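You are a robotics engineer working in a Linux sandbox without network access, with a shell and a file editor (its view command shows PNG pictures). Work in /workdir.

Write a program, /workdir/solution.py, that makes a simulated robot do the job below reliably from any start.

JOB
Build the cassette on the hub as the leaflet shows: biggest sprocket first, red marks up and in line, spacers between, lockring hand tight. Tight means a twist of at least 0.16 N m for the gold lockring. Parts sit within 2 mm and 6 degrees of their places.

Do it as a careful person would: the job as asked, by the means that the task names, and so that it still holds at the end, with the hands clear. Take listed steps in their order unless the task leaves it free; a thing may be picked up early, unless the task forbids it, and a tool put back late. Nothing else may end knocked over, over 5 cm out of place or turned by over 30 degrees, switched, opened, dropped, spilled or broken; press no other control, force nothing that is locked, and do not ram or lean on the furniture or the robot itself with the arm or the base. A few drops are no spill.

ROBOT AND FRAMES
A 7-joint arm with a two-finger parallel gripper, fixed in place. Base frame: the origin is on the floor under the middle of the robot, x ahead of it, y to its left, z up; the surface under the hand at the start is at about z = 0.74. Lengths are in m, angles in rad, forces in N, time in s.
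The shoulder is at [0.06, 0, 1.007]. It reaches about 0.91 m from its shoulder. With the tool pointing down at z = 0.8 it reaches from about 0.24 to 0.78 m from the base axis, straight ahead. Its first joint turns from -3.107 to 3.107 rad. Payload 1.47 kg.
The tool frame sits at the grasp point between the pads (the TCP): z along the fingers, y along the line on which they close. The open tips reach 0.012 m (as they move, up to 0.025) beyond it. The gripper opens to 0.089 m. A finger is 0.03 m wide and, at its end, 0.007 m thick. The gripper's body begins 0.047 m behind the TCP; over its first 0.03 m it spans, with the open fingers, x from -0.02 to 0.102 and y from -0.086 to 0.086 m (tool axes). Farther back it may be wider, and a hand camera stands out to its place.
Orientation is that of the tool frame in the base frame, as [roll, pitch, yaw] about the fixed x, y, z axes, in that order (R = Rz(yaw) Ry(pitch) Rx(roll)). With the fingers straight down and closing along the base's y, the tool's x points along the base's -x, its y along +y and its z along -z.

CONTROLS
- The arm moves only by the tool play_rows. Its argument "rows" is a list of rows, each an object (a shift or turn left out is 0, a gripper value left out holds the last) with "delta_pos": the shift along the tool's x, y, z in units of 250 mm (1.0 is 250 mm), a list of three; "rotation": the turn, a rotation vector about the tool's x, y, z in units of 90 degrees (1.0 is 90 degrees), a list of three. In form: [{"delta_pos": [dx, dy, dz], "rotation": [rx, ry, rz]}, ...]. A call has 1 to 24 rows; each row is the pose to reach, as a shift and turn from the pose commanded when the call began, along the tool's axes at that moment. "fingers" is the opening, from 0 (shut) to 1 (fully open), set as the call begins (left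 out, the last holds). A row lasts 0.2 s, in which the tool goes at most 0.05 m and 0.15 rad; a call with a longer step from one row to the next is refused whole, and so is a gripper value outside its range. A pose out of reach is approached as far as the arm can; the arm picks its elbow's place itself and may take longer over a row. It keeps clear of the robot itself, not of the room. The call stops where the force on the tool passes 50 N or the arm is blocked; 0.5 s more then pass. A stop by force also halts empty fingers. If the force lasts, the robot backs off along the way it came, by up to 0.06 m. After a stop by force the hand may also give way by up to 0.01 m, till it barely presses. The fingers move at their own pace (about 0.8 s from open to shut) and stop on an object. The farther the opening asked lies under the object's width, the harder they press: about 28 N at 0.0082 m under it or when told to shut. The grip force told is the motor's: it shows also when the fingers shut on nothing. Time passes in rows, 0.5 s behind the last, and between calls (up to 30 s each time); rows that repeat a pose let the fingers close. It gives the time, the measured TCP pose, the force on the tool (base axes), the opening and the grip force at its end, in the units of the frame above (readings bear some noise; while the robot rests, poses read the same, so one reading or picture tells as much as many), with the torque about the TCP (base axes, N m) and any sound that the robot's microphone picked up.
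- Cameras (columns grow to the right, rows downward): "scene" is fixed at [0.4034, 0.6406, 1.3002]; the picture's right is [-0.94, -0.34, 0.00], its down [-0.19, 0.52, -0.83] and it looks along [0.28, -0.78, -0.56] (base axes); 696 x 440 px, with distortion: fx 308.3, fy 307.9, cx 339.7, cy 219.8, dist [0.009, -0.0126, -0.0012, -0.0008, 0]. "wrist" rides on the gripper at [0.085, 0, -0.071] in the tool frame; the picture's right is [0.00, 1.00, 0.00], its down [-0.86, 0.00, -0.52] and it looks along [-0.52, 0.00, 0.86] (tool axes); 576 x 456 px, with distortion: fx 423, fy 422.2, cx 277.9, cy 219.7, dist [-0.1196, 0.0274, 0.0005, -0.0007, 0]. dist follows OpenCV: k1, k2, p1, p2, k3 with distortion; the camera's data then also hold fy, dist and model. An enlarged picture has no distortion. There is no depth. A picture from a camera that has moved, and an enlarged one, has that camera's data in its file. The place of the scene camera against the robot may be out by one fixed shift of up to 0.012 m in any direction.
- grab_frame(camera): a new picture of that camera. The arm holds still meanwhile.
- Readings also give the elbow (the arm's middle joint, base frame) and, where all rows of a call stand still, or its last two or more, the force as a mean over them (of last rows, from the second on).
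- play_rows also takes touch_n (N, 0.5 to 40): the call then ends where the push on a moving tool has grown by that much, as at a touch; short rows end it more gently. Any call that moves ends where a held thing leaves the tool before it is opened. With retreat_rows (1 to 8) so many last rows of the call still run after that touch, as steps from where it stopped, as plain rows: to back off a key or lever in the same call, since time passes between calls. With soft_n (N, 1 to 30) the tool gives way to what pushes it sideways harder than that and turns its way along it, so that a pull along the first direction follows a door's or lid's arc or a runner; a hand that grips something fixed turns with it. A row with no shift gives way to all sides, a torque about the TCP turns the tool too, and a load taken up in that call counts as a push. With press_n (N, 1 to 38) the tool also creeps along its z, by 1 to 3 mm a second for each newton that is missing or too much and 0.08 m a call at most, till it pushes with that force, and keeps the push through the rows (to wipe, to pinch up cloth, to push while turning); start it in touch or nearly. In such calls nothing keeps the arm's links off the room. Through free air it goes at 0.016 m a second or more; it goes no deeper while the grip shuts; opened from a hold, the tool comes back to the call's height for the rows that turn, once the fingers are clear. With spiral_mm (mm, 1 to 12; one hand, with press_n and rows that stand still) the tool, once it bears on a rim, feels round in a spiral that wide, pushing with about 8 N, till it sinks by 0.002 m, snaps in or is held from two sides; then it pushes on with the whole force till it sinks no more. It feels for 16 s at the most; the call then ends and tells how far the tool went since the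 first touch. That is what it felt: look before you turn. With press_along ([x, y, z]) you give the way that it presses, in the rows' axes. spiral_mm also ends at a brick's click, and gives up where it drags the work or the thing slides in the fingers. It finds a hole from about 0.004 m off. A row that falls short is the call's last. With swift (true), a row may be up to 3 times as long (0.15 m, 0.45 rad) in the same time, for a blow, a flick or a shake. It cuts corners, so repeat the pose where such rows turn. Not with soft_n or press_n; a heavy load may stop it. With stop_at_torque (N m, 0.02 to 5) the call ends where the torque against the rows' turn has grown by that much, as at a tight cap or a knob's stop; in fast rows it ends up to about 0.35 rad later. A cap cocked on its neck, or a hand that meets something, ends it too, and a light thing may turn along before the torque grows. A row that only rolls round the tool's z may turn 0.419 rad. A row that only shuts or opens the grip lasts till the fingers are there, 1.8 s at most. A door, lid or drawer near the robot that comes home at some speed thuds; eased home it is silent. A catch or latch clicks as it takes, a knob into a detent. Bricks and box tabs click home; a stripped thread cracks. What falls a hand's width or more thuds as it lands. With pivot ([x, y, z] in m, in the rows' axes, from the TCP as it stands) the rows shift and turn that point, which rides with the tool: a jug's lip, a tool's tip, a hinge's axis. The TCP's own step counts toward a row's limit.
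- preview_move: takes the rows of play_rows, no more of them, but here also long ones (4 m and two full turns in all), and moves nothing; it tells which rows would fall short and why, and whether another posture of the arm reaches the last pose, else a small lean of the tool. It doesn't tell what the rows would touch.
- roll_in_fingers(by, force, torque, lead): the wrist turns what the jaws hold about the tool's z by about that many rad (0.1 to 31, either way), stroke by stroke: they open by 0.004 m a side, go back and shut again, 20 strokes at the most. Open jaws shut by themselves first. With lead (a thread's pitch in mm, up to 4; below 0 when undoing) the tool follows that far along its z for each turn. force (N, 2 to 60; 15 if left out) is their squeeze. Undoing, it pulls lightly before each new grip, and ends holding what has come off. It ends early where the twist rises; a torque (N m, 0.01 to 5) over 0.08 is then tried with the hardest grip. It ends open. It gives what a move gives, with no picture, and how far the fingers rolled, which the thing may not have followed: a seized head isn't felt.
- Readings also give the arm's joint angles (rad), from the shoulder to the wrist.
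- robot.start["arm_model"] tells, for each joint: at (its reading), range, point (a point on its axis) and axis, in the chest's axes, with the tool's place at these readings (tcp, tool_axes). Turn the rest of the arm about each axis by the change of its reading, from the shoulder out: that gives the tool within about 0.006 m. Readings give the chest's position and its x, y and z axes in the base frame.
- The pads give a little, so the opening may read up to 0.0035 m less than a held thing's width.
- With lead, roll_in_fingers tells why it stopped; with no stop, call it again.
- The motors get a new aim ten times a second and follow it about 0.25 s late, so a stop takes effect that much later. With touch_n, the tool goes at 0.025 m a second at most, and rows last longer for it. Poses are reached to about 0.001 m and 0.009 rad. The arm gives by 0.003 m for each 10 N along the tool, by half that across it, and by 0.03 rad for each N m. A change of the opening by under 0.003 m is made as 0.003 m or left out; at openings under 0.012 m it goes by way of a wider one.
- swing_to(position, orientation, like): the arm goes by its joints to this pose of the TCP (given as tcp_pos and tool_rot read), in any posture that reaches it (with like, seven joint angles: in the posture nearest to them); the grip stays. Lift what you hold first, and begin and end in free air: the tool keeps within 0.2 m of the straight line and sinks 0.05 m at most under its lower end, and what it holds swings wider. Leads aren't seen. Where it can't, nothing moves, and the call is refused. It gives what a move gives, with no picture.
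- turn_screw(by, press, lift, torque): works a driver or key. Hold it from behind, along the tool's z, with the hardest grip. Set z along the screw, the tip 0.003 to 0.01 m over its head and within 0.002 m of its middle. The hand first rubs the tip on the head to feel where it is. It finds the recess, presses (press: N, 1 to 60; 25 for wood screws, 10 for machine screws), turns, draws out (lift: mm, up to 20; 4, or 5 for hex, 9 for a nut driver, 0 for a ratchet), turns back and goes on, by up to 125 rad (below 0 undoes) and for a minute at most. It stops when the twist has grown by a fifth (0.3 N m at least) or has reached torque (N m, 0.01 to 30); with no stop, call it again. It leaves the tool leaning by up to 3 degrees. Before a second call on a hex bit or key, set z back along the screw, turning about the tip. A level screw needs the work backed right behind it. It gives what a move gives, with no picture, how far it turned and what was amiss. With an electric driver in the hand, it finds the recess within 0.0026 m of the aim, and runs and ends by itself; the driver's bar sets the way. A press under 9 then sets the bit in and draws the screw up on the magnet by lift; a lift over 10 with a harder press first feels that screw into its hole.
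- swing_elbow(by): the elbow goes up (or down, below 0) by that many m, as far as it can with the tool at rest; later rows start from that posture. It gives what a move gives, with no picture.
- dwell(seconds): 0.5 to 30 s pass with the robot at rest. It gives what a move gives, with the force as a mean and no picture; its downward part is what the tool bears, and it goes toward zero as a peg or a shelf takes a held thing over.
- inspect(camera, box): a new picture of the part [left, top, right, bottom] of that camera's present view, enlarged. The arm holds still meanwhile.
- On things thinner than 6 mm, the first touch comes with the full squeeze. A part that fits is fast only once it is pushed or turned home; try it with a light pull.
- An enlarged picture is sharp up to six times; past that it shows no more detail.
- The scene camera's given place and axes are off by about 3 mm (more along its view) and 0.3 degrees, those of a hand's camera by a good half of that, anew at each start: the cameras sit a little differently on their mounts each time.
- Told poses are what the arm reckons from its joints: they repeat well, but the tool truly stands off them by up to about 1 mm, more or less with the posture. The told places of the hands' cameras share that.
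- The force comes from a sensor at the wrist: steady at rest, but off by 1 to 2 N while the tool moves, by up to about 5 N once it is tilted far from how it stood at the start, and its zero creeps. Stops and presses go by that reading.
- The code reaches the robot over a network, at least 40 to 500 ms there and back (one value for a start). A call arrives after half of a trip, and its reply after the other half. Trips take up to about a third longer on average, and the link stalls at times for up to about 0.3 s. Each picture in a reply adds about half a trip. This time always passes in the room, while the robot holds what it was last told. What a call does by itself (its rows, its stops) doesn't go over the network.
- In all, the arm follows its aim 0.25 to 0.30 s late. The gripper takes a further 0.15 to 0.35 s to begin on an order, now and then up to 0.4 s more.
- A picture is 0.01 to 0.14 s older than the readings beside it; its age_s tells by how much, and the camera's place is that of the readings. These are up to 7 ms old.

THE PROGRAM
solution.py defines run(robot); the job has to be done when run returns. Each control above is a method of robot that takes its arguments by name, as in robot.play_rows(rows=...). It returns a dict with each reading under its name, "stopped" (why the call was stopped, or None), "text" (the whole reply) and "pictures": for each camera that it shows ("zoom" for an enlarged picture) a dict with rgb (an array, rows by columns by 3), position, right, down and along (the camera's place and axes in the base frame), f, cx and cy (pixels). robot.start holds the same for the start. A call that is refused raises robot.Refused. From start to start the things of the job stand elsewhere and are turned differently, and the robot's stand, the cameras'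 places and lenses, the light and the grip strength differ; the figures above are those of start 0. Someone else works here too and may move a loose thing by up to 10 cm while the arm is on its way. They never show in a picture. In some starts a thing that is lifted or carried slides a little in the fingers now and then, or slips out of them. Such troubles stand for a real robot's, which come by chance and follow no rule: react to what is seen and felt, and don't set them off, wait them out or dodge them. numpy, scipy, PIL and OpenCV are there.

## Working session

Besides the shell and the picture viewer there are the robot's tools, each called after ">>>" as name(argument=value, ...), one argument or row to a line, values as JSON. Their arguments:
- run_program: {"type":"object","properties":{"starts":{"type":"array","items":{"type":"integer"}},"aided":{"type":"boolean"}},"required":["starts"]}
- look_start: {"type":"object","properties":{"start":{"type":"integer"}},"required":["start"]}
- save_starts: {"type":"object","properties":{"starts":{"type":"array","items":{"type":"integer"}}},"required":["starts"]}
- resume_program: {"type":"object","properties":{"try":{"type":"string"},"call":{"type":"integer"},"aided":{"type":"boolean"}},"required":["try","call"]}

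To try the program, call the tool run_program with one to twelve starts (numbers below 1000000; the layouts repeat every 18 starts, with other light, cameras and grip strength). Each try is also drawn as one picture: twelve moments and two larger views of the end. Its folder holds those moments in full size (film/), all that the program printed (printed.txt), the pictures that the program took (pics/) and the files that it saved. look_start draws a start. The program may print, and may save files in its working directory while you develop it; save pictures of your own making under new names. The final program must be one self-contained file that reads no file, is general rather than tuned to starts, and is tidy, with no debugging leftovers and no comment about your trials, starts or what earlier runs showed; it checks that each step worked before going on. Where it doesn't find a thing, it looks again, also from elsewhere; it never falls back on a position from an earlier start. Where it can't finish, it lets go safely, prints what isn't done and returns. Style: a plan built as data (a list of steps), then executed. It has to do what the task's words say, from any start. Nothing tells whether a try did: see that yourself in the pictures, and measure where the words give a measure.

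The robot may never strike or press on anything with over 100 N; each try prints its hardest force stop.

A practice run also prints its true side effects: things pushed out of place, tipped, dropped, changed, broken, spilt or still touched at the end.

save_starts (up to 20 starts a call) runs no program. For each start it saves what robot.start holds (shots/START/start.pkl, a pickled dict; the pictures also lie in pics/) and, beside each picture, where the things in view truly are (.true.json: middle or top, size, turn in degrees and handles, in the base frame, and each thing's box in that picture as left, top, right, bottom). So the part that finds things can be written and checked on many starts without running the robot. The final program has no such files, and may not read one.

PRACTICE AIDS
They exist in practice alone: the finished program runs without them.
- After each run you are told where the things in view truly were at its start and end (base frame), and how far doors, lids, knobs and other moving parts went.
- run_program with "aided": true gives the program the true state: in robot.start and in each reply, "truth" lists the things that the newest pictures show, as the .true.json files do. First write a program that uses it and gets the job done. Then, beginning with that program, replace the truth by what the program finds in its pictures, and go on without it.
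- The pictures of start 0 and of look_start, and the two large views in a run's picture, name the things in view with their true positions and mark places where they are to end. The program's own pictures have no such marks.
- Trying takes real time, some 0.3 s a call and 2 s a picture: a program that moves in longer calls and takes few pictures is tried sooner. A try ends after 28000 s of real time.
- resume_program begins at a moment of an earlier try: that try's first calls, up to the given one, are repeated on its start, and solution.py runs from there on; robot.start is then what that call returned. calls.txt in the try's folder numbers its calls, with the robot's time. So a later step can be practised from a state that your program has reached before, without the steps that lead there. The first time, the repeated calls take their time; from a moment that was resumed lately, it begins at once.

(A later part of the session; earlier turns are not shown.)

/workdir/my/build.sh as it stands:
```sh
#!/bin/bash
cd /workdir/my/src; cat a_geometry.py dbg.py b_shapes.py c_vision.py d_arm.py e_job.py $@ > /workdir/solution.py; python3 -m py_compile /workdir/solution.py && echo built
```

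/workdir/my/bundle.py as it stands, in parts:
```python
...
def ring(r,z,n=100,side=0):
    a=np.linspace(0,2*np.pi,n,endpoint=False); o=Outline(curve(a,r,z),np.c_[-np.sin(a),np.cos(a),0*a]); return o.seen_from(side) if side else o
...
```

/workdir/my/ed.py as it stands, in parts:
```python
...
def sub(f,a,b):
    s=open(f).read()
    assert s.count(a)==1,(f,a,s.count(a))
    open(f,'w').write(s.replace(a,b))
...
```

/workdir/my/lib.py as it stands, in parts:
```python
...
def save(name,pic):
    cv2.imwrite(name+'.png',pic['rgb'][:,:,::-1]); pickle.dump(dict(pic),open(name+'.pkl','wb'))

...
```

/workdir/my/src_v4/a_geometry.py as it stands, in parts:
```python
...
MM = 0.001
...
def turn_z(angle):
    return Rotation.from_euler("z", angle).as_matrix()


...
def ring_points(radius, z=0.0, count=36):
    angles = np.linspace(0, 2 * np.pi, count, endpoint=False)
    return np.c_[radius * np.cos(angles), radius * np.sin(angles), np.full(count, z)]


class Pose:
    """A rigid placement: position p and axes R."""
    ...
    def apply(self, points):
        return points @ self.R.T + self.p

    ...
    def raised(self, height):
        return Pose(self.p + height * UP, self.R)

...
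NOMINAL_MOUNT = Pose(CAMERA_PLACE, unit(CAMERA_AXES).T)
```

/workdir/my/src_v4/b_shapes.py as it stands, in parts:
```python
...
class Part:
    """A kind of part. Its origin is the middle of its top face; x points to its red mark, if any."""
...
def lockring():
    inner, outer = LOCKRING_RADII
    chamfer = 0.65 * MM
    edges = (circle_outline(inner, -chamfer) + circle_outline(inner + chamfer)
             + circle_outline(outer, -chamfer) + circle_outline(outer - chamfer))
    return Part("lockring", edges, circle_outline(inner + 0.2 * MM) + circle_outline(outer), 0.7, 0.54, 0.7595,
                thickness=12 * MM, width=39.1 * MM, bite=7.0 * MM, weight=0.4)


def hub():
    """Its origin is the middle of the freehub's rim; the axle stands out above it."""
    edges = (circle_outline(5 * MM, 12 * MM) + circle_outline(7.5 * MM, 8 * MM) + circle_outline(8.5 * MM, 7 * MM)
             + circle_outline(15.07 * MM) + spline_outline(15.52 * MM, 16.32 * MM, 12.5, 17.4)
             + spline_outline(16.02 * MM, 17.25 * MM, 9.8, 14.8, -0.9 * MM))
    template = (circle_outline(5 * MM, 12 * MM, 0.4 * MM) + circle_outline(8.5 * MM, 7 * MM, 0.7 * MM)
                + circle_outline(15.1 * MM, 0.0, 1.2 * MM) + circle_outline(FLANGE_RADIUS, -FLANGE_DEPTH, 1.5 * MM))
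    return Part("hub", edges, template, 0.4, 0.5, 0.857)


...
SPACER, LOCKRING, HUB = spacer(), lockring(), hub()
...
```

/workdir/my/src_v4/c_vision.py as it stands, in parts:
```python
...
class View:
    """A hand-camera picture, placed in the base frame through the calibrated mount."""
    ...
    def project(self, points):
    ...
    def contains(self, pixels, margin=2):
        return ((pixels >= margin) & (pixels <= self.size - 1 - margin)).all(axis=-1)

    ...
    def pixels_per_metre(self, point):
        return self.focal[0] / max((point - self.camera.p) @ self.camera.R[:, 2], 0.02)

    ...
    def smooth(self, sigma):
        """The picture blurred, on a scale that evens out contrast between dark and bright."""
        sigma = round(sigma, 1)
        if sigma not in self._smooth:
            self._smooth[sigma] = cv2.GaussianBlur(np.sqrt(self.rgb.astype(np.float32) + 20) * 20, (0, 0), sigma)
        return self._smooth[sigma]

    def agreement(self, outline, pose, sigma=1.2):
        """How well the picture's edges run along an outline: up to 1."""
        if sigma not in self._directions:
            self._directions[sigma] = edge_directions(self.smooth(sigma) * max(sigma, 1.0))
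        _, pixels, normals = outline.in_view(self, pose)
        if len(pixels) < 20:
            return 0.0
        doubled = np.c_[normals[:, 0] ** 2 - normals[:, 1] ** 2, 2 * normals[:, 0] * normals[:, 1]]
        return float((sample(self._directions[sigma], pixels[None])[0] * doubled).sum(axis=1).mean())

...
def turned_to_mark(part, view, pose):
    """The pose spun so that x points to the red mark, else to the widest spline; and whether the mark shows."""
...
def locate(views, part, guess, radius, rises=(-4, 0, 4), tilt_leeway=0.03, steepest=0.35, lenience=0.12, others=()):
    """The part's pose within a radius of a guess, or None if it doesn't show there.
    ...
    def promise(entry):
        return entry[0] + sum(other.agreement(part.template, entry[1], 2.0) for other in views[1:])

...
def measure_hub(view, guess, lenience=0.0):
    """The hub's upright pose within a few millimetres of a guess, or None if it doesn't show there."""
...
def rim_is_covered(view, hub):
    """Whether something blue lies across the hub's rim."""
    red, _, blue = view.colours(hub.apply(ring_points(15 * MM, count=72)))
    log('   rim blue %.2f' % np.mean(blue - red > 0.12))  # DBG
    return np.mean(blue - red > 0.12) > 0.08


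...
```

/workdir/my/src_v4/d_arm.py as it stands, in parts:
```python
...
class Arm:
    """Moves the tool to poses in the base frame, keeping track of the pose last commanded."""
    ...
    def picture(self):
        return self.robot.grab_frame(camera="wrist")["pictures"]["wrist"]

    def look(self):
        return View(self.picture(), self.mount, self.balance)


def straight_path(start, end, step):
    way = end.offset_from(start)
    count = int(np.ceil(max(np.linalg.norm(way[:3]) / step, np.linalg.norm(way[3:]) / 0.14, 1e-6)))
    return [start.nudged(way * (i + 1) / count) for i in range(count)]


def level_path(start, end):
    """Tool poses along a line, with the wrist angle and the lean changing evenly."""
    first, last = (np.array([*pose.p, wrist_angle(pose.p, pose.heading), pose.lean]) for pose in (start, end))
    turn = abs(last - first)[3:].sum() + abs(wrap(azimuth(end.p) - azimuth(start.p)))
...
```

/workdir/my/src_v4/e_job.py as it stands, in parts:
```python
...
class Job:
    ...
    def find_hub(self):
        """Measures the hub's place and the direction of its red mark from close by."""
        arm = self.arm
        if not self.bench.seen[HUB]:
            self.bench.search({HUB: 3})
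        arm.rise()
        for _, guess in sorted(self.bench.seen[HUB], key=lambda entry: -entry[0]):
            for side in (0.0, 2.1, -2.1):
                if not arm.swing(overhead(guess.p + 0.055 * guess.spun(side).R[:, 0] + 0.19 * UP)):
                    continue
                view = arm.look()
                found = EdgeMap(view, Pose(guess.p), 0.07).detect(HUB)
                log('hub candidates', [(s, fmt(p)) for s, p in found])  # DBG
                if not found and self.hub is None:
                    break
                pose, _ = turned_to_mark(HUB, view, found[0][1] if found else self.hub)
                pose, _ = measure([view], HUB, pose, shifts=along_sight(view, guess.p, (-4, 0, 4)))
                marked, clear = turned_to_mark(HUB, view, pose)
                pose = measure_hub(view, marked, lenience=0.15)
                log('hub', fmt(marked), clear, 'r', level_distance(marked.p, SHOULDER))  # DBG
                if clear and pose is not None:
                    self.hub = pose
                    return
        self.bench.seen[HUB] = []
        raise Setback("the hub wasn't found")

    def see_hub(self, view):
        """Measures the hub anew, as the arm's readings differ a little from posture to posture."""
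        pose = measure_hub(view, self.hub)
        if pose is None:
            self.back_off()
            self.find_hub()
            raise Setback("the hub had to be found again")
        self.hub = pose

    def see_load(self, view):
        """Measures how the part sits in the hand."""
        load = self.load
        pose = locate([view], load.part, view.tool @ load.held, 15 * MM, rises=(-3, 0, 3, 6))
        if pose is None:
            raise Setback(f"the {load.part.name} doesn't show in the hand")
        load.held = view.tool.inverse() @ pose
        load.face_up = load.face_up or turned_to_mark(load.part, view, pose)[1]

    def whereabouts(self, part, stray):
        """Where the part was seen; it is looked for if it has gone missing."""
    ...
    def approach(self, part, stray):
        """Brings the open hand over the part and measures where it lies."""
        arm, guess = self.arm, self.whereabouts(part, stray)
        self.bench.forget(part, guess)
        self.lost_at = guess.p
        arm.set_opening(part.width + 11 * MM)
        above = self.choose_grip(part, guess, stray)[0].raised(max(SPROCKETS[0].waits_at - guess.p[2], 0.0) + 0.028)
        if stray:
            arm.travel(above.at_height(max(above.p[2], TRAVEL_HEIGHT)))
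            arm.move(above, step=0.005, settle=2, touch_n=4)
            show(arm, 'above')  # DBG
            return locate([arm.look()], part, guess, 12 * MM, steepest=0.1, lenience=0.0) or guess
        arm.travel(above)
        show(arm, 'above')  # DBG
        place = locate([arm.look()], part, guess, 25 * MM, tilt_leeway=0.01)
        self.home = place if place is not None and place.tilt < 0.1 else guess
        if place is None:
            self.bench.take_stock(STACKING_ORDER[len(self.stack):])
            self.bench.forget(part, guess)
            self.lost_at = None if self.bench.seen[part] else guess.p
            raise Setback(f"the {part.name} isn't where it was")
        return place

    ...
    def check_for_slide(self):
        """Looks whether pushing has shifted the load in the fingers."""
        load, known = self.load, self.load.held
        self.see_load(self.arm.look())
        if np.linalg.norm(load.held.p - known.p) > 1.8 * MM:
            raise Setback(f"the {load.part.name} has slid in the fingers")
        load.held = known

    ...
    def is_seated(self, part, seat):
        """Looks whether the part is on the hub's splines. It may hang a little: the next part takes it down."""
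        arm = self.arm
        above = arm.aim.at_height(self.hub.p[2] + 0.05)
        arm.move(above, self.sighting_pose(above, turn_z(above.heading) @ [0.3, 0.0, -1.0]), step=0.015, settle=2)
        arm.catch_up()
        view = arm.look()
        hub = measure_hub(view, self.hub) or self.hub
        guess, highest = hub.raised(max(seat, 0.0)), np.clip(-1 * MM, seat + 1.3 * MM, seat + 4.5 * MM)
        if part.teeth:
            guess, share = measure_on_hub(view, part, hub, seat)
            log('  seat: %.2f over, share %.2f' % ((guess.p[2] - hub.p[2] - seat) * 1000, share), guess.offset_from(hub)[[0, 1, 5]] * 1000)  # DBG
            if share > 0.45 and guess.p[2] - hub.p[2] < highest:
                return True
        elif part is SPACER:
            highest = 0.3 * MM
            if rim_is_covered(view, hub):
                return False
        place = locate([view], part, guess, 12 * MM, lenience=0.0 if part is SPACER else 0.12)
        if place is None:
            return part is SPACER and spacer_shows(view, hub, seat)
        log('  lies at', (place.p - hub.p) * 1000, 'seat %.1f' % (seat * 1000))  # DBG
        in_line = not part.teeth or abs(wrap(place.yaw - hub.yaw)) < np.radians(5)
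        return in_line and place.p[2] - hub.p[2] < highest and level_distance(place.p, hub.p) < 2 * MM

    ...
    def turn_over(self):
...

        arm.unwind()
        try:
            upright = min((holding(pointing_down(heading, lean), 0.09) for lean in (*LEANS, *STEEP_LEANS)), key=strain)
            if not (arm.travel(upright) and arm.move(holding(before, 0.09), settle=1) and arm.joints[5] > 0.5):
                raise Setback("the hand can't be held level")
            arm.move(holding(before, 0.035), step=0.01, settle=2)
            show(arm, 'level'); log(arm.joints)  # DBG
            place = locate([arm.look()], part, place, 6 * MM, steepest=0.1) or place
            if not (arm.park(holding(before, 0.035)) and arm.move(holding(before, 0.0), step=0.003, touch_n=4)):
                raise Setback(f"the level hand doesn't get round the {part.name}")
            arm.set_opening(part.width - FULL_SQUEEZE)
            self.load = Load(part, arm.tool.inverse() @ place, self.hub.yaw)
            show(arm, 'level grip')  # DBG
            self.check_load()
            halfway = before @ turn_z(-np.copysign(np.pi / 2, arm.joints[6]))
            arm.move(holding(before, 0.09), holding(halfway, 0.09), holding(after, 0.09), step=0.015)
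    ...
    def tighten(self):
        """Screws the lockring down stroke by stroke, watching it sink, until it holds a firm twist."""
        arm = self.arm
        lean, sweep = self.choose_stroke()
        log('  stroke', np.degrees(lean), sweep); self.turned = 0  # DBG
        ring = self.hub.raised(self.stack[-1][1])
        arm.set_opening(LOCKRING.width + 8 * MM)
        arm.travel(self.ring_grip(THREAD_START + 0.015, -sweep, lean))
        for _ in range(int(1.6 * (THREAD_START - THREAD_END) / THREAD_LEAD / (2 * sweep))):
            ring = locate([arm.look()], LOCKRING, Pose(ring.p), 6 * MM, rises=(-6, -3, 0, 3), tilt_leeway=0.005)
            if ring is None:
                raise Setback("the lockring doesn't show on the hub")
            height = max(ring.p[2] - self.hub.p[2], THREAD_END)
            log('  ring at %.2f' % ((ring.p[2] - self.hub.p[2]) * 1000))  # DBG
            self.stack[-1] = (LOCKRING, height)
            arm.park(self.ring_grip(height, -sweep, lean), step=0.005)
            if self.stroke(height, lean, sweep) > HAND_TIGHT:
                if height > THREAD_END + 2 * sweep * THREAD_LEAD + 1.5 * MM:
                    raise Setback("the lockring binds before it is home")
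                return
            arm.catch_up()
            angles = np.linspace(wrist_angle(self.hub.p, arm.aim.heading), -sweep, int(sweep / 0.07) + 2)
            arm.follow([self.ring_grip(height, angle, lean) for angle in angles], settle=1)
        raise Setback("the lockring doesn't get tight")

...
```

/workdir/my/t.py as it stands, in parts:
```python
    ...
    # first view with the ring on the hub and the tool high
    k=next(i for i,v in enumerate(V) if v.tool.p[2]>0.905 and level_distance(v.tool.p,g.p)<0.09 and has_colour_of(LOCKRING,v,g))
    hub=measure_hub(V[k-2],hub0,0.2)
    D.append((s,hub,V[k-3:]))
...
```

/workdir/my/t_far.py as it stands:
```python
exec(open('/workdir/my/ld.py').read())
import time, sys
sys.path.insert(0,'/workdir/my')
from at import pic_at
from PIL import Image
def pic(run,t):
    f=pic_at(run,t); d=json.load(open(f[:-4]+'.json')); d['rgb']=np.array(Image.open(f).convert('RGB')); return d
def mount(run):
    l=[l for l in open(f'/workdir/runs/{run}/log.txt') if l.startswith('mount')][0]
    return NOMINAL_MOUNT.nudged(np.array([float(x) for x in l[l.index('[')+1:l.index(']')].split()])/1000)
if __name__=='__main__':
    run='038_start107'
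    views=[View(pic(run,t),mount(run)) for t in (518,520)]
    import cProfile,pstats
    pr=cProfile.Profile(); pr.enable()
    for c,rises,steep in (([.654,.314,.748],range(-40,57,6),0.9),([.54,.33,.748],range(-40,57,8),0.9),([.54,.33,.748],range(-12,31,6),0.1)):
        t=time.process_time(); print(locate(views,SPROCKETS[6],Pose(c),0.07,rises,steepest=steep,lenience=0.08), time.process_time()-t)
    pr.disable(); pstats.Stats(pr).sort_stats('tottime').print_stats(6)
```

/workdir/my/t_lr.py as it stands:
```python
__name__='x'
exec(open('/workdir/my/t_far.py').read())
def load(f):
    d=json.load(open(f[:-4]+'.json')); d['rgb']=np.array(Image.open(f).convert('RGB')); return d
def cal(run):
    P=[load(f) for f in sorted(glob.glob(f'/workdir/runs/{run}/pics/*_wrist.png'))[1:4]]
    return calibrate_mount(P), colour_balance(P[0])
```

```bash
cd /workdir/my; sed -i 's/v.tool.p\[2\]>0.905 and level_distance(v.tool.p,g.p)<0.09/v.tool.p[2]>0.9 and 0.025<level_distance(v.tool.p,g.p)<0.1/; s/hub=measure_hub(V\[k-2\],hub0,0.2)/hub=measure_hub(V[k-2],hub0,0.2) or measure_hub(V[k-3],hub0,0.2) or (print("nohub",end=" ") or hub0)/' t.py; python3 t.py
```

```text
2016 14.3/0.54(16.0) 16.2/0.51 14.6/0.66 13.5/0.67 12.9/0.65 12.3/0.69 11.6/0.68 10.6/0.64 9.9/0.63 9.1/0.63
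2017 14.2/0.82 13.9/0.67 13.4/0.79 12.7/0.77 11.8/0.82 11.0/0.81 10.4/0.78 9.5/0.80 8.9/0.79 8.5/0.32(8.0)
2018 13.9/0.60 14.6/0.56 13.5/0.65 13.0/0.63 12.1/0.65 11.6/0.67 10.5/0.66 9.9/0.67 9.1/0.65 10.9/0.16(8.3)Traceback (most recent call last):
  File "/workdir/my/t.py", line 13, in <module>
    k=next(i for i,v in enumerate(V) if v.tool.p[2]>0.9 and 0.025<level_distance(v.tool.p,g.p)<0.1 and has_colour_of(LOCKRING,v,g))
StopIteration
```

```bash
cd /workdir/my; sed -i 's/0.025<level_distance(v.tool.p,g.p)<0.1 and has_colour_of(LOCKRING,v,g))/level_distance(v.tool.p,g.p)<0.1 and v.tool.p[2]>0.9 and has_colour_of(LOCKRING,v,g) and np.linalg.norm(V[i-1].tool.p[:2]-g.p[:2])<0.02 and V[i-1].tool.p[2]>0.895 and i>=3 and (has_colour_of(LOCKRING,V[i-1],hub0.raised(0.03))))/' t.py; python3 t.py
```

```text
2016 14.3/0.54(16.0) 16.2/0.51 14.6/0.66 13.5/0.67 12.9/0.65 12.3/0.69 11.6/0.68 10.6/0.64 9.9/0.63 9.1/0.63
2017 14.2/0.82 13.9/0.67 13.4/0.79 12.7/0.77 11.8/0.82 11.0/0.81 10.4/0.78 9.5/0.80 8.9/0.79 8.5/0.32(8.0)
2018 13.9/0.60 14.6/0.56 13.5/0.65 13.0/0.63 12.1/0.65 11.6/0.67 10.5/0.66 9.9/0.67 9.1/0.65 10.9/0.16(8.3)
2019 14.0/0.65 13.7/0.64 14.0/0.66(14.5) 13.4/0.67 13.4/0.70 12.9/0.68 12.5/0.69 12.7/0.70(12.1) 12.1/0.67(12.6) 11.6/0.69 11.9/0.68 11.2/0.70 10.3/0.68(10.7) 10.0/0.68(10.9) 9.8/0.70(10.7) 9.6/0.73(10.0) 9.4/0.71 8.7/0.70 9.3/0.72(8.7) 8.0/0.68(8.8)
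2020 14.3/0.51 10.9/0.47(10.4) 11.3/0.48(8.3)
2021 14.6/0.89 14.7/0.76 14.1/0.80 13.5/0.80 12.6/0.79 11.9/0.78 11.0/0.80 10.5/0.78 9.7/0.80 8.7/0.80
2022 14.1/0.86 13.7/0.74 13.2/0.82 12.7/0.79 11.8/0.83 11.0/0.85 10.3/0.84 9.4/0.84 8.8/0.82 10.2/0.21(7.9)
2023 13.3/0.50(15.0) 12.9/0.48 13.3/0.48 13.5/0.48(9.7) 12.7/0.48 12.4/0.47(9.0) 11.6/0.46(12.5) 11.9/0.48 11.6/0.48 11.4/0.47 11.1/0.52 9.9/0.50 9.8/0.49(10.3) 9.3/0.53 8.9/0.51 8.4/0.50 8.2/0.50(8.7) 8.0/0.54 7.5/0.50
2024 14.9/0.64(15.3) 14.8/0.62 14.0/0.69 13.2/0.67 12.6/0.69 11.8/0.70 11.1/0.69 9.9/0.70 9.3/0.69 12.0/0.21(8.2)
2025 14.3/0.86 13.8/0.76 13.1/0.76 12.4/0.73 11.8/0.77 11.1/0.76 10.4/0.76 9.6/0.76 8.5/0.82 10.7/0.18(7.8)
2026 13.9/0.76 13.3/0.67 13.4/0.73 12.2/0.73 11.6/0.75 10.8/0.74 10.1/0.74 9.3/0.77 8.5/0.72 7.9/0.29
2027 13.8/0.52(15.7) 13.5/0.49(10.3) 14.0/0.51 14.3/0.52(15.0) 13.4/0.51(10.6) 13.0/0.50(13.9) 13.2/0.53(9.7) 12.8/0.52 12.6/0.52(13.3) 12.1/0.53 12.1/0.52 12.1/0.54 11.2/0.51 10.9/0.52 10.8/0.52 10.6/0.54(11.1) 11.2/0.58 9.9/0.54 9.7/0.57 9.7/0.54 9.5/0.58 8.9/0.55(9.5) 8.9/0.55 8.2/0.54(10.2) 8.1/0.54(10.3)
```

```bash
cd /workdir/my; awk '$2>700 && $2<735' ../runs/048_start2020/calls.txt | grep grab; cat > src/x9.py <<'E'

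def run(robot):
    arm = Arm(robot)
    out = {}
    def shots(tag, points):
        p = arm.picture(); v = View(p, NOMINAL_MOUNT); out[tag] = [p]
        for pt in points:
            c = v.project(pt); h = 0.032 * v.pixels_per_metre(pt)
            box = np.clip(np.r_[c - h, c + h], 0, np.tile(v.size, 2))
            r = robot.inspect(camera="wrist", box=[int(x) for x in box])
            z = r["pictures"]["zoom"]; print(box, z["rgb"].shape, {k: z[k] for k in z if k in ('f', 'fy', 'cx', 'cy', 'dist')}, r["clock"] if "clock" in r else r["text"][:200])
            out[tag].append(z)
    hub = np.array([.6663, .3267, .859])
    shots('sight', [hub, arm.tool.apply(np.array([0, 0, 0.017]))])
    pickle.dump(out, open('z.pkl', 'wb'))
E
./build.sh x9.py
```

```text
318 702.5 s grab_frame
324 718.4 s grab_frame
326 722.5 s grab_frame
332 732.7 s grab_frame
built
```

>>> save_starts(
  starts=[3000,3001,3002,3003,3004,3005,3006,3007,3008,3009,3010,3011,3012,3013,3014,3015,3016,3017,3018,3019],
)

```text
shots/3000: start.pkl, pics/000_scene.true.json, pics/000_wrist.true.json
shots/3001: start.pkl, pics/000_scene.true.json, pics/000_wrist.true.json
shots/3002: start.pkl, pics/000_scene.true.json, pics/000_wrist.true.json
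shots/3003: start.pkl, pics/000_scene.true.json, pics/000_wrist.true.json
shots/3004: start.pkl, pics/000_scene.true.json, pics/000_wrist.true.json
shots/3005: start.pkl, pics/000_scene.true.json, pics/000_wrist.true.json
shots/3006: start.pkl, pics/000_scene.true.json, pics/000_wrist.true.json
shots/3007: start.pkl, pics/000_scene.true.json, pics/000_wrist.true.json
shots/3008: start.pkl, pics/000_scene.true.json, pics/000_wrist.true.json
shots/3009: start.pkl, pics/000_scene.true.json, pics/000_wrist.true.json
shots/3010: start.pkl, pics/000_scene.true.json, pics/000_wrist.true.json
shots/3011: start.pkl, pics/000_scene.true.json, pics/000_wrist.true.json
shots/3012: start.pkl, pics/000_scene.true.json, pics/000_wrist.true.json
shots/3013: start.pkl, pics/000_scene.true.json, pics/000_wrist.true.json
shots/3014: start.pkl, pics/000_scene.true.json, pics/000_wrist.true.json
shots/3015: start.pkl, pics/000_scene.true.json, pics/000_wrist.true.json
shots/3016: start.pkl, pics/000_scene.true.json, pics/000_wrist.true.json
shots/3017: start.pkl, pics/000_scene.true.json, pics/000_wrist.true.json
shots/3018: start.pkl, pics/000_scene.true.json, pics/000_wrist.true.json
shots/3019: start.pkl, pics/000_scene.true.json, pics/000_wrist.true.json
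```

>>> resume_program(
  try="048_start2020",
  call=323,
)

```text
start 2020: the program ran to its end; ended at 720 s after 3 calls; force stops 0; side effects: cs lockring is still touched; picture: runs/050_start2020/film.png
truly, at the start (base frame, m): twenty-one tooth sprocket middle [0.256, 0.424, 0.777], turned -67.0 degrees; blue spacer middle [0.481, 0.188, 0.771], turned -45.0 degrees; nineteen tooth sprocket middle [0.326, 0.333, 0.777], turned -65.0 degrees; blue spacer middle [0.526, 0.143, 0.771], turned -45.0 degrees; seventeen tooth sprocket middle [0.389, 0.253, 0.777], turned -29.0 degrees; blue spacer middle [0.571, 0.098, 0.771], turned -45.0 degrees; sixteen tooth sprocket middle [0.342, 0.496, 0.777], turned -79.0 degrees; blue spacer middle [0.526, 0.234, 0.771], turned -45.0 degrees; fifteen tooth sprocket middle [0.397, 0.413, 0.777], turned -44.0 degrees; blue spacer middle [0.571, 0.188, 0.771], turned -45.0 degrees; fourteen tooth sprocket middle [0.457, 0.33, 0.777], turned -35.0 degrees; blue spacer middle [0.616, 0.143, 0.771], turned -45.0 degrees; thirteen tooth sprocket middle [0.419, 0.55, 0.777], turned -72.0 degrees; blue spacer middle [0.571, 0.279, 0.771], turned -45.0 degrees; twelve tooth sprocket middle [0.474, 0.471, 0.777], turned -82.0 degrees; blue spacer middle [0.616, 0.234, 0.771], turned -45.0 degrees
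truly, at the end (base frame, m): twenty-one tooth sprocket middle [0.666, 0.327, 0.825], turned -45.0 degrees; nineteen tooth sprocket middle [0.666, 0.327, 0.829], turned -45.0 degrees; seventeen tooth sprocket middle [0.666, 0.327, 0.833], turned -45.0 degrees; blue spacer middle [0.666, 0.326, 0.856], turned -60.0 degrees; sixteen tooth sprocket middle [0.666, 0.327, 0.837], turned -45.0 degrees; fifteen tooth sprocket middle [0.666, 0.327, 0.842], turned -45.0 degrees; fourteen tooth sprocket middle [0.666, 0.327, 0.846], turned -46.0 degrees; thirteen tooth sprocket middle [0.666, 0.327, 0.85], turned -45.0 degrees; twelve tooth sprocket middle [0.666, 0.327, 0.854], turned -45.0 degrees; eleven tooth sprocket middle [0.666, 0.327, 0.858], turned -45.0 degrees; gold lockring middle [0.691, 0.285, 0.897], turned 75.0 degrees; spacer board middle [0.571, 0.189, 0.757], turned -45.0 degrees; white parts box lid flap middle [0.699, 0.124, 0.741], turned to 0.0 degrees (shut 90.0, open 0.0); white parts box right lid wing middle [0.831, 0.14, 0.741], turned to 0.0 degrees (shut 90.0, open 0.0); chain carton middle [0.902, 0.205, 0.75], turned -42.0 degrees; white parts box lid middle [0.759, 0.064, 0.741], turned to -0.0 degrees (shut 90.0, open 0.0)
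truly, parts that move: white parts box lid flap turns from 90 (shut) to 0 (open) degrees: 0 at the start, 0 to 0 on the way, 0 at the end; white parts box right lid wing turns from 90 (shut) to 0 (open) degrees: 0 at the start, 0 to 0 on the way, 0 at the end; white parts box lid turns from 90 (shut) to 0 (open) degrees: -0 at the start, -0 to -0 on the way, -0 at the end
[174.23   0.   382.51 203.94] (454, 576, 3) {'f': 903.5, 'cx': 287.3, 'cy': 490.1} 2.14 times; it has an f, cx and cy of its own
[163.89 201.36 391.68 429.15] (454, 576, 3) {'f': 812.2, 'cx': 289.4, 'cy': 36.1} 1.92 times; it has an f, cx and cy of its own
```

```bash
cd /workdir/my; cat > t_blur.py <<'E'
exec(open('/workdir/my/t_lr.py').read())
def stats(rgb):
    g=rgb.astype(np.float32).mean(2)
    def top(s):
        b=cv2.GaussianBlur(g,(0,0),s); return np.hypot(cv2.Sobel(b,5,1,0),cv2.Sobel(b,5,0,1))
    a,b=top(0.6),top(2.0)
    m=np.zeros_like(g,bool); m[290:450,40:150]=1; m[290:450,420:540]=1
    m&=(b>np.percentile(b[m],96))&(b>=cv2.dilate(b,np.ones((1,5))))
    r=np.median(a[m]/b[m]); s2=(4.6-r*r*0.96)/(r*r-1)
    n=g-cv2.GaussianBlur(g,(0,0),1.0)
    return np.sqrt(max(s2,0)),1.48*np.median(abs(n)),np.median(g)
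R=[]
for f in glob.glob('/workdir/shots/*/pics/000_wrist.png')+glob.glob('/workdir/runs/048*/pics/000_wrist.png')+glob.glob('/workdir/runs/038*/pics/000_wrist.png'):
    R.append((*stats(np.array(Image.open(f).convert('RGB'))),f.split('/')[3]))
print(len(R))
for k,name in enumerate(('blur','noise','bright')):
    R.sort(key=lambda r:-r[k]); print(name,[(r[3],round(float(r[k]),2)) for r in R[:12]],'...',[(r[3],round(float(r[k]),2)) for r in R[-3:]], 'median',R[len(R)//2][k])
E
python3 t_blur.py
```

```text
83
blur [('048_start2020', 0.97), ('048_start2023', 0.91), ('3006', 0.88), ('3007', 0.88), ('11', 0.85), ('038_start103', 0.84), ('048_start2016', 0.81), ('048_start2018', 0.77), ('038_start106', 0.77), ('3017', 0.74), ('3018', 0.74), ('25', 0.68)] ... [('048_start2021', 0.0), ('048_start2025', 0.0), ('038_start107', 0.0)] median 0.37458035
noise [('7', 3.09), ('3009', 2.9), ('28', 2.6), ('3016', 2.55), ('3003', 2.53), ('3000', 2.49), ('21', 2.48), ('26', 2.4), ('4', 2.39), ('3017', 2.34), ('17', 2.27), ('038_start106', 2.22)] ... [('048_start2020', 0.87), ('3008', 0.86), ('25', 0.82)] median 1.5048921
bright [('3009', 148.0), ('7', 147.67), ('4', 147.0), ('20', 140.33), ('038_start102', 138.67), ('32', 138.67), ('3017', 135.67), ('10', 135.67), ('15', 135.0), ('048_start2019', 134.67), ('9', 134.0), ('37', 133.0)] ... [('048_start2024', 88.67), ('3002', 88.33), ('038_start107', 80.33)] median 111.0
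```

```bash
cd /workdir/my; cat > t.py <<'E'
exec(open('/workdir/my/t_lr.py').read())
import pickle
run='048_start2020'; m,b=cal(run)
P=pickle.load(open('/workdir/runs/050_start2020/z.pkl','rb'))['sight']
Image.fromarray(np.hstack([p['rgb'][:454] for p in P])).resize((1382,363)).save('/workdir/my/m.png')
V=[View(p,m,b) for p in P]
h=Pose([.666,.327,.859],turn_z(np.radians(-135)))
for v in V[:2]:
    print(v.camera.p); measure_hub(v,h)
for v in (V[0],V[2]):
    for dz in (-2,0,2): locate([v],LOCKRING,Pose([.691,.285,.903+dz*MM]),15*MM,rises=(-3,0,3,6))
E
python3 t.py
```

```text
[0.65 0.35 0.99]
   hub [666.04 326.45 858.24] yaw -135.5 tilt [-0.  0.] share 0.50 moved [ 0.04 -0.55 -0.76]
[0.65 0.35 0.99]
   hub [666.08 326.6  859.26] yaw -135.0 tilt [-0.    0.01] share 0.79 moved [ 0.08 -0.4   0.26]
   locate lockring [690.47 283.68 902.32] yaw 0.0 tilt [ 0.64 -0.02] share 0.65 True shift [-0.53 -1.32  1.32] level 0.00
   locate lockring [690.44 283.72 902.37] yaw 0.0 tilt [ 0.65 -0.09] share 0.63 True shift [-0.56 -1.28 -0.63] level 0.00
   locate lockring [690.51 283.63 902.25] yaw -0.0 tilt [0.68 0.02] share 0.63 True shift [-0.49 -1.37 -2.75] level 0.00
   locate lockring [690.53 283.8  902.5 ] yaw -0.0 tilt [0.67 0.04] share 0.71 True shift [-0.47 -1.2   1.5 ] level 0.00
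   locate lockring [690.54 283.78 902.48] yaw -0.0 tilt [0.68 0.07] share 0.70 True shift [-0.46 -1.22 -0.52] level 0.00
   locate lockring [690.55 283.75 902.45] yaw -0.0 tilt [0.66 0.1 ] share 0.70 True shift [-0.45 -1.25 -2.55] level 0.00
```

View /workdir/my/m.png

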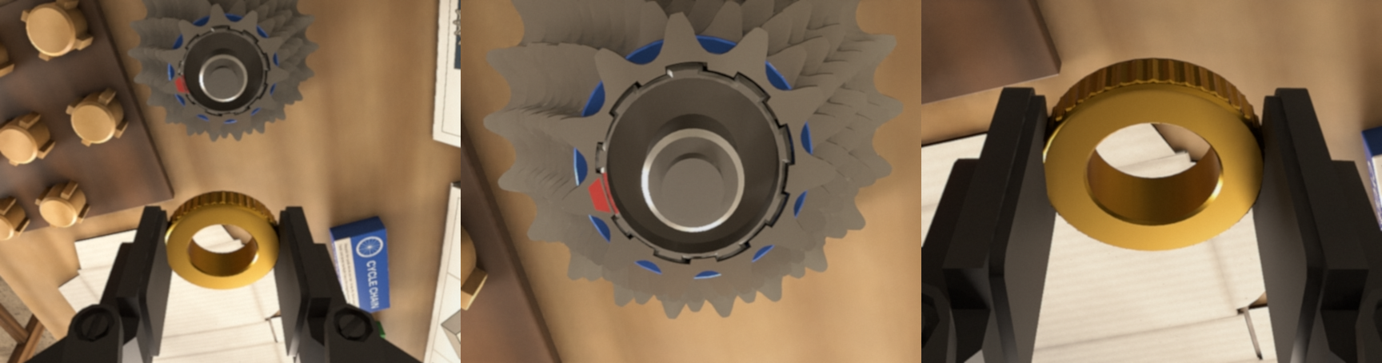

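```bash
cd /workdir/my; python3 - <<'E'
from ed import *
sub('d_arm.py', '''        return View(self.picture(), self.mount, self.balance)
''', '''        return View(self.picture(), self.mount, self.balance)

    def look_at(self, part, place, margin=10 * MM):
        """An enlarged view of where the part should be; the whole view if that place is out of sight."""
        lens = View(self.robot.start["pictures"]["wrist"], self.mount)
        lens.camera = self.tool @ self.mount
        if not lens.contains(lens.project(place.p)):
            return self.look()
        pixels = np.clip(lens.project(place.apply(ring_points(part.width / 2 + margin))), 0, lens.size).astype(int)
        reply = self.robot.inspect(camera="wrist", box=np.r_[pixels.min(axis=0), pixels.max(axis=0)].tolist())
        return View(reply["pictures"]["zoom"], self.mount, self.balance)
''')
sub('b_shapes.py', '''Part("hub", edges, template, 0.4, 0.5, 0.857)''', '''Part("hub", edges, template, 0.4, 0.5, 0.857, width=34.5 * MM)''')
sub('b_shapes.py', "0.7, 0.54, 0.7595", "0.7, 0.5, 0.7595")
sub('c_vision.py', '''    def agreement(self, outline, pose, sigma=1.2):
        """How well the picture's edges run along an outline: up to 1."""
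''', '''    def agreement(self, outline, pose, blur=0.35 * MM):
        """How well the picture's edges run along an outline: up to 1."""
        sigma = max(round(2 * blur * self.pixels_per_metre(pose.p)) / 2, 1.0)
''')
sub('c_vision.py', "self.smooth(sigma) * max(sigma, 1.0))", "self.smooth(sigma) * sigma)")
sub('c_vision.py', "entry[1], 2.0)", "entry[1], 1 * MM)")
sub('e_job.py', '''    def see_hub(self, view):
        """Measures the hub anew, as the arm's readings differ a little from posture to posture."""
        pose = measure_hub(view, self.hub)
''', '''    def see_hub(self):
        """Measures the hub anew, as the arm's readings differ a little from posture to posture."""
        pose = measure_hub(self.arm.look_at(HUB, self.hub), self.hub)
''')
sub('e_job.py', '''    def see_load(self, view):
        """Measures how the part sits in the hand."""
        load = self.load
''', '''    def see_load(self):
        """Measures how the part sits in the hand; returns the view."""
        load = self.load
        view = self.arm.look_at(load.part, self.arm.tool @ load.held)
''')
sub('e_job.py', '''turned_to_mark(load.part, view, pose)[1]
''', '''turned_to_mark(load.part, view, pose)[1]
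        return view
''')
sub('e_job.py', '''        view = arm.look()
        self.see_hub(view)
        self.see_load(view)
''', '''        self.see_hub()
        self.see_load()
''')
sub('e_job.py', '''        view = arm.look()
        self.see_load(view)
''', '''        view = self.see_load()
''')
sub('e_job.py', "self.see_load(self.arm.look())", "self.see_load()")
sub('e_job.py', "return locate([arm.look()], part, guess, 12 * MM,", "return locate([arm.look_at(part, guess)], part, guess, 12 * MM,")
sub('e_job.py', "locate([arm.look()], part, guess, 25 * MM,", "locate([arm.look_at(part, guess, 22 * MM)], part, guess, 25 * MM,")
sub('e_job.py', '''        view = arm.look()
        hub = measure_hub(view, self.hub) or self.hub
''', '''        view = arm.look_at(part, self.hub.raised(seat / 2), 14 * MM)
        hub = measure_hub(view, self.hub) or self.hub
''')
sub('e_job.py', '''            if rim_is_covered(view, hub):
                return False
''', '''            if rim_is_covered(view, hub):
                return False
        else:
            highest = seat + 2 * MM
''')
sub('e_job.py', "locate([arm.look()], part, place, 6 * MM,", "locate([arm.look_at(part, place)], part, place, 6 * MM,")
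sub('e_job.py', '''            ring = locate([arm.look()], LOCKRING, Pose(ring.p), 6 * MM, rises=(-6, -3, 0, 3), tilt_leeway=0.005)
''', '''            ring = locate([arm.look_at(LOCKRING, ring)], LOCKRING, Pose(ring.p), 6 * MM, rises=(-6, -3, 0, 3),
                          tilt_leeway=0.005, steepest=0.1)
''')
sub('e_job.py', '''        view = arm.look()
        seen = locate(''', '''        view = arm.look_at(load.part, arm.tool @ load.held)
        seen = locate(''')
E
grep -n "look()" src/e_job.py; ./build.sh
```

```text
58:        return [self.arm.look() for camera in cameras if self.arm.swing(overhead(camera))]
142:                view = arm.look()
built
```

>>> run_program(
  starts=[2019,2020,2023,2026],
)

```text
start 2019: the program ran to its end; ended at 868 s after 482 calls; force stops 0; side effects: none; picture: runs/051_start2019/film.png
truly, at the start (base frame, m): twenty-one tooth sprocket middle [0.366, 0.298, 0.777], turned -61.0 degrees; blue spacer middle [0.595, 0.083, 0.771], turned -44.0 degrees; nineteen tooth sprocket middle [0.444, 0.215, 0.777], turned -59.0 degrees; blue spacer middle [0.642, 0.039, 0.771], turned -44.0 degrees; seventeen tooth sprocket middle [0.515, 0.142, 0.777], turned -23.0 degrees; blue spacer middle [0.688, -0.006, 0.771], turned -44.0 degrees; sixteen tooth sprocket middle [0.444, 0.379, 0.777], turned -73.0 degrees; blue spacer middle [0.64, 0.129, 0.771], turned -44.0 degrees; fifteen tooth sprocket middle [0.508, 0.302, 0.777], turned -38.0 degrees; blue spacer middle [0.686, 0.085, 0.771], turned -44.0 degrees; fourteen tooth sprocket middle [0.576, 0.226, 0.777], turned -29.0 degrees; blue spacer middle [0.732, 0.041, 0.771], turned -44.0 degrees; thirteen tooth sprocket middle [0.515, 0.44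, 0.777], turned -66.0 degrees; blue spacer middle [0.684, 0.175, 0.771], turned -44.0 degrees; twelve tooth sprocket middle [0.578, 0.367, 0.777], turned -76.0 degrees; blue spacer middle [0.73, 0.131, 0.771], turned -44.0 degrees
truly, at the end (base frame, m): twenty-one tooth sprocket middle [0.772, 0.221, 0.825], turned -45.0 degrees; nineteen tooth sprocket middle [0.772, 0.221, 0.829], turned -45.0 degrees; blue spacer middle [0.773, 0.221, 0.852], turned 32.0 degrees; seventeen tooth sprocket middle [0.772, 0.221, 0.833], turned -44.0 degrees; blue spacer middle [0.773, 0.22, 0.856], turned -70.0 degrees; sixteen tooth sprocket middle [0.772, 0.221, 0.837], turned -45.0 degrees; fifteen tooth sprocket middle [0.772, 0.221, 0.842], turned -45.0 degrees; fourteen tooth sprocket middle [0.772, 0.221, 0.846], turned -44.0 degrees; thirteen tooth sprocket middle [0.772, 0.221, 0.85], turned -45.0 degrees; twelve tooth sprocket middle [0.772, 0.22, 0.854], turned -45.0 degrees; eleven tooth sprocket middle [0.772, 0.221, 0.858], turned -45.0 degrees; gold lockring middle [0.772, 0.22, 0.862], turned -96.0 degrees; spacer board middle [0.685, 0.085, 0.757], turned -44.0 degrees; sprocket board middle [0.509, 0.294, 0.76], turned -45.0 degrees; white parts box lid flap middle [0.805, 0.018, 0.741], turned to 0.0 degrees (shut 90.0, open 0.0); leaflet middle [0.873, 0.414, 0.873], turned -44.0 degrees
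truly, parts that move: white parts box lid flap turns from 90 (shut) to 0 (open) degrees: 0 at the start, 0 to 0 on the way, 0 at the end
The cassette is built and its lockring is tight.

start 2020: the program ran to its end; ended at 1182 s after 546 calls; force stops 0; side effects: none; picture: runs/051_start2020/film.png
truly, at the start (base frame, m): twenty-one tooth sprocket middle [0.256, 0.424, 0.777], turned -67.0 degrees; blue spacer middle [0.481, 0.188, 0.771], turned -45.0 degrees; nineteen tooth sprocket middle [0.326, 0.333, 0.777], turned -65.0 degrees; blue spacer middle [0.526, 0.143, 0.771], turned -45.0 degrees; seventeen tooth sprocket middle [0.389, 0.253, 0.777], turned -29.0 degrees; blue spacer middle [0.571, 0.098, 0.771], turned -45.0 degrees; sixteen tooth sprocket middle [0.342, 0.496, 0.777], turned -79.0 degrees; blue spacer middle [0.526, 0.234, 0.771], turned -45.0 degrees; fifteen tooth sprocket middle [0.397, 0.413, 0.777], turned -44.0 degrees; blue spacer middle [0.571, 0.188, 0.771], turned -45.0 degrees; fourteen tooth sprocket middle [0.457, 0.33, 0.777], turned -35.0 degrees; blue spacer middle [0.616, 0.143, 0.771], turned -45.0 degrees; thirteen tooth sprocket middle [0.419, 0.55, 0.777], turned -72.0 degrees; blue spacer middle [0.571, 0.279, 0.771], turned -45.0 degrees; twelve tooth sprocket middle [0.474, 0.471, 0.777], turned -82.0 degrees; blue spacer middle [0.616, 0.234, 0.771], turned -45.0 degrees
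truly, at the end (base frame, m): twenty-one tooth sprocket middle [0.666, 0.327, 0.825], turned -45.0 degrees; nineteen tooth sprocket middle [0.666, 0.327, 0.829], turned -44.0 degrees; blue spacer middle [0.666, 0.326, 0.852], turned -60.0 degrees; seventeen tooth sprocket middle [0.666, 0.327, 0.833], turned -45.0 degrees; blue spacer middle [0.667, 0.326, 0.856], turned -60.0 degrees; sixteen tooth sprocket middle [0.666, 0.327, 0.837], turned -45.0 degrees; fifteen tooth sprocket middle [0.666, 0.327, 0.842], turned -45.0 degrees; fourteen tooth sprocket middle [0.666, 0.327, 0.846], turned -45.0 degrees; thirteen tooth sprocket middle [0.666, 0.327, 0.85], turned -46.0 degrees; twelve tooth sprocket middle [0.666, 0.327, 0.854], turned -45.0 degrees; eleven tooth sprocket middle [0.666, 0.327, 0.858], turned -45.0 degrees; gold lockring middle [0.666, 0.327, 0.862], turned 75.0 degrees; spacer board middle [0.571, 0.189, 0.757], turned -45.0 degrees; sprocket board middle [0.398, 0.406, 0.76], turned -51.0 degrees; white parts box lid flap middle [0.699, 0.124, 0.741], turned to 0.0 degrees (shut 90.0, open 0.0); white parts box lid middle [0.759, 0.064, 0.741], turned to -0.0 degrees (shut 90.0, open 0.0)
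truly, parts that move: white parts box lid flap turns from 90 (shut) to 0 (open) degrees: 0 at the start, 0 to 0 on the way, 0 at the end; white parts box lid turns from 90 (shut) to 0 (open) degrees: -0 at the start, -0 to -0 on the way, -0 at the end
Trying to put on the 19-tooth sprocket: the 19-tooth sprocket isn't seated on the hub
Trying to put on the 17-tooth sprocket: the 17-tooth sprocket isn't seated on the hub
Trying to put on the 17-tooth sprocket: the 17-tooth sprocket isn't seated on the hub
Trying to put on the 16-tooth sprocket: the 16-tooth sprocket isn't seated on the hub
The cassette is built and its lockring is tight.

start 2023: the program ran to its end; ended at 650 s after 173 calls; force stops 0; side effects: none; picture: runs/051_start2023/film.png
truly, at the start (base frame, m): twenty-one tooth sprocket middle [0.378, 0.313, 0.777], turned -62.0 degrees; blue spacer middle [0.584, 0.062, 0.771], turned -39.0 degrees; nineteen tooth sprocket middle [0.456, 0.23, 0.777], turned -59.0 degrees; blue spacer middle [0.633, 0.021, 0.771], turned -39.0 degrees; seventeen tooth sprocket middle [0.527, 0.156, 0.777], turned -23.0 degrees; blue spacer middle [0.683, -0.019, 0.771], turned -39.0 degrees; sixteen tooth sprocket middle [0.456, 0.394, 0.777], turned -74.0 degrees; blue spacer middle [0.624, 0.112, 0.771], turned -39.0 degrees; fifteen tooth sprocket middle [0.52, 0.316, 0.777], turned -38.0 degrees; blue spacer middle [0.674, 0.071, 0.771], turned -39.0 degrees; fourteen tooth sprocket middle [0.588, 0.24, 0.777], turned -29.0 degrees; blue spacer middle [0.723, 0.03, 0.771], turned -39.0 degrees; thirteen tooth sprocket middle [0.528, 0.455, 0.777], turned -67.0 degrees; blue spacer middle [0.665, 0.161, 0.771], turned -39.0 degrees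; twelve tooth sprocket middle [0.59, 0.381, 0.777], turned -76.0 degrees; blue spacer middle [0.714, 0.121, 0.771], turned -39.0 degrees
truly, at the end (base frame, m): twenty-one tooth sprocket middle [0.772, 0.221, 0.825], turned -44.0 degrees; blue spacer middle [0.584, 0.062, 0.771], turned -39.0 degrees; nineteen tooth sprocket middle [0.768, 0.217, 0.857], turned -69.0 degrees; blue spacer middle [0.633, 0.021, 0.771], turned -39.0 degrees; seventeen tooth sprocket middle [0.527, 0.156, 0.777], turned -23.0 degrees; blue spacer middle [0.683, -0.019, 0.771], turned -39.0 degrees; sixteen tooth sprocket middle [0.456, 0.394, 0.777], turned -74.0 degrees; blue spacer middle [0.624, 0.112, 0.771], turned -39.0 degrees; fifteen tooth sprocket middle [0.52, 0.316, 0.777], turned -38.0 degrees; blue spacer middle [0.674, 0.071, 0.771], turned -39.0 degrees; fourteen tooth sprocket middle [0.588, 0.24, 0.777], turned -29.0 degrees; blue spacer middle [0.723, 0.03, 0.771], turned -39.0 degrees; thirteen tooth sprocket middle [0.528, 0.455, 0.777], turned -67.0 degrees; blue spacer middle [0.665, 0.161, 0.771], turned -39.0 degrees; twelve tooth sprocket middle [0.59, 0.381, 0.777], turned -76.0 degrees; eleven tooth sprocket middle [0.651, 0.309, 0.777], turned -61.0 degrees
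Trying to put on the 19-tooth sprocket: the 19-tooth sprocket isn't seated on the hub
Trying to put on the 19-tooth sprocket: it slipped out of the fingers
Trying to put on the 19-tooth sprocket: it slipped out of the fingers
Trying to put on the 19-tooth sprocket: the 19-tooth sprocket wasn't found
Trying to put on the 19-tooth sprocket: the 19-tooth sprocket wasn't found
Not done: put on the 19-tooth sprocket; put on spacer 2; put on the 17-tooth sprocket; put on spacer 3; put on the 16-tooth sprocket; put on spacer 4; put on the 15-tooth sprocket; put on spacer 5; put on the 14-tooth sprocket; put on spacer 6; put on the 13-tooth sprocket; put on spacer 7; put on the 12-tooth sprocket; put on spacer 8; put on the 11-tooth sprocket; put on the lockring; screw the lockring tight; take the hand away

start 2026: the program ran to its end; ended at 834 s after 461 calls; force stops 0; side effects: none; picture: runs/051_start2026/film.png
truly, at the start (base frame, m): twenty-one tooth sprocket middle [0.272, 0.349, 0.777], turned -62.0 degrees; blue spacer middle [0.468, 0.096, 0.771], turned -42.0 degrees; nineteen tooth sprocket middle [0.35, 0.265, 0.777], turned -59.0 degrees; blue spacer middle [0.516, 0.053, 0.771], turned -42.0 degrees; seventeen tooth sprocket middle [0.421, 0.192, 0.777], turned -23.0 degrees; blue spacer middle [0.563, 0.011, 0.771], turned -42.0 degrees; sixteen tooth sprocket middle [0.35, 0.429, 0.777], turned -74.0 degrees; blue spacer middle [0.511, 0.144, 0.771], turned -42.0 degrees; fifteen tooth sprocket middle [0.414, 0.352, 0.777], turned -38.0 degrees; blue spacer middle [0.559, 0.101, 0.771], turned -42.0 degrees; fourteen tooth sprocket middle [0.481, 0.275, 0.777], turned -29.0 degrees; blue spacer middle [0.606, 0.058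, 0.771], turned -42.0 degrees; thirteen tooth sprocket middle [0.422, 0.49, 0.777], turned -67.0 degrees; blue spacer middle [0.554, 0.191, 0.771], turned -42.0 degrees; twelve tooth sprocket middle [0.484, 0.417, 0.777], turned -76.0 degrees; blue spacer middle [0.602, 0.148, 0.771], turned -42.0 degrees
truly, at the end (base frame, m): twenty-one tooth sprocket middle [0.666, 0.256, 0.825], turned -45.0 degrees; blue spacer middle [0.667, 0.256, 0.852], turned 20.0 degrees; nineteen tooth sprocket middle [0.666, 0.256, 0.829], turned -44.0 degrees; seventeen tooth sprocket middle [0.666, 0.256, 0.833], turned -46.0 degrees; blue spacer middle [0.666, 0.256, 0.856], turned 20.0 degrees; sixteen tooth sprocket middle [0.666, 0.256, 0.837], turned -44.0 degrees; fifteen tooth sprocket middle [0.666, 0.256, 0.842], turned -44.0 degrees; fourteen tooth sprocket middle [0.666, 0.256, 0.846], turned -45.0 degrees; thirteen tooth sprocket middle [0.666, 0.256, 0.85], turned -45.0 degrees; twelve tooth sprocket middle [0.666, 0.256, 0.854], turned -45.0 degrees; eleven tooth sprocket middle [0.666, 0.257, 0.858], turned -45.0 degrees; gold lockring middle [0.666, 0.257, 0.862], turned 54.0 degrees; spacer board middle [0.558, 0.101, 0.757], turned -42.0 degrees; leaflet middle [0.706, 0.435, 0.873], turned -42.0 degrees; sprocket board middle [0.415, 0.344, 0.76], turned -45.0 degrees; white parts box lid flap middle [0.699, 0.053, 0.741], turned to 0.0 degrees (shut 90.0, open 0.0)
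truly, parts that move: white parts box lid flap turns from 90 (shut) to 0 (open) degrees: 0 at the start, 0 to 0 on the way, 0 at the end
Trying to put on the 17-tooth sprocket: the 17-tooth sprocket isn't seated on the hub
The cassette is built and its lockring is tight.
```

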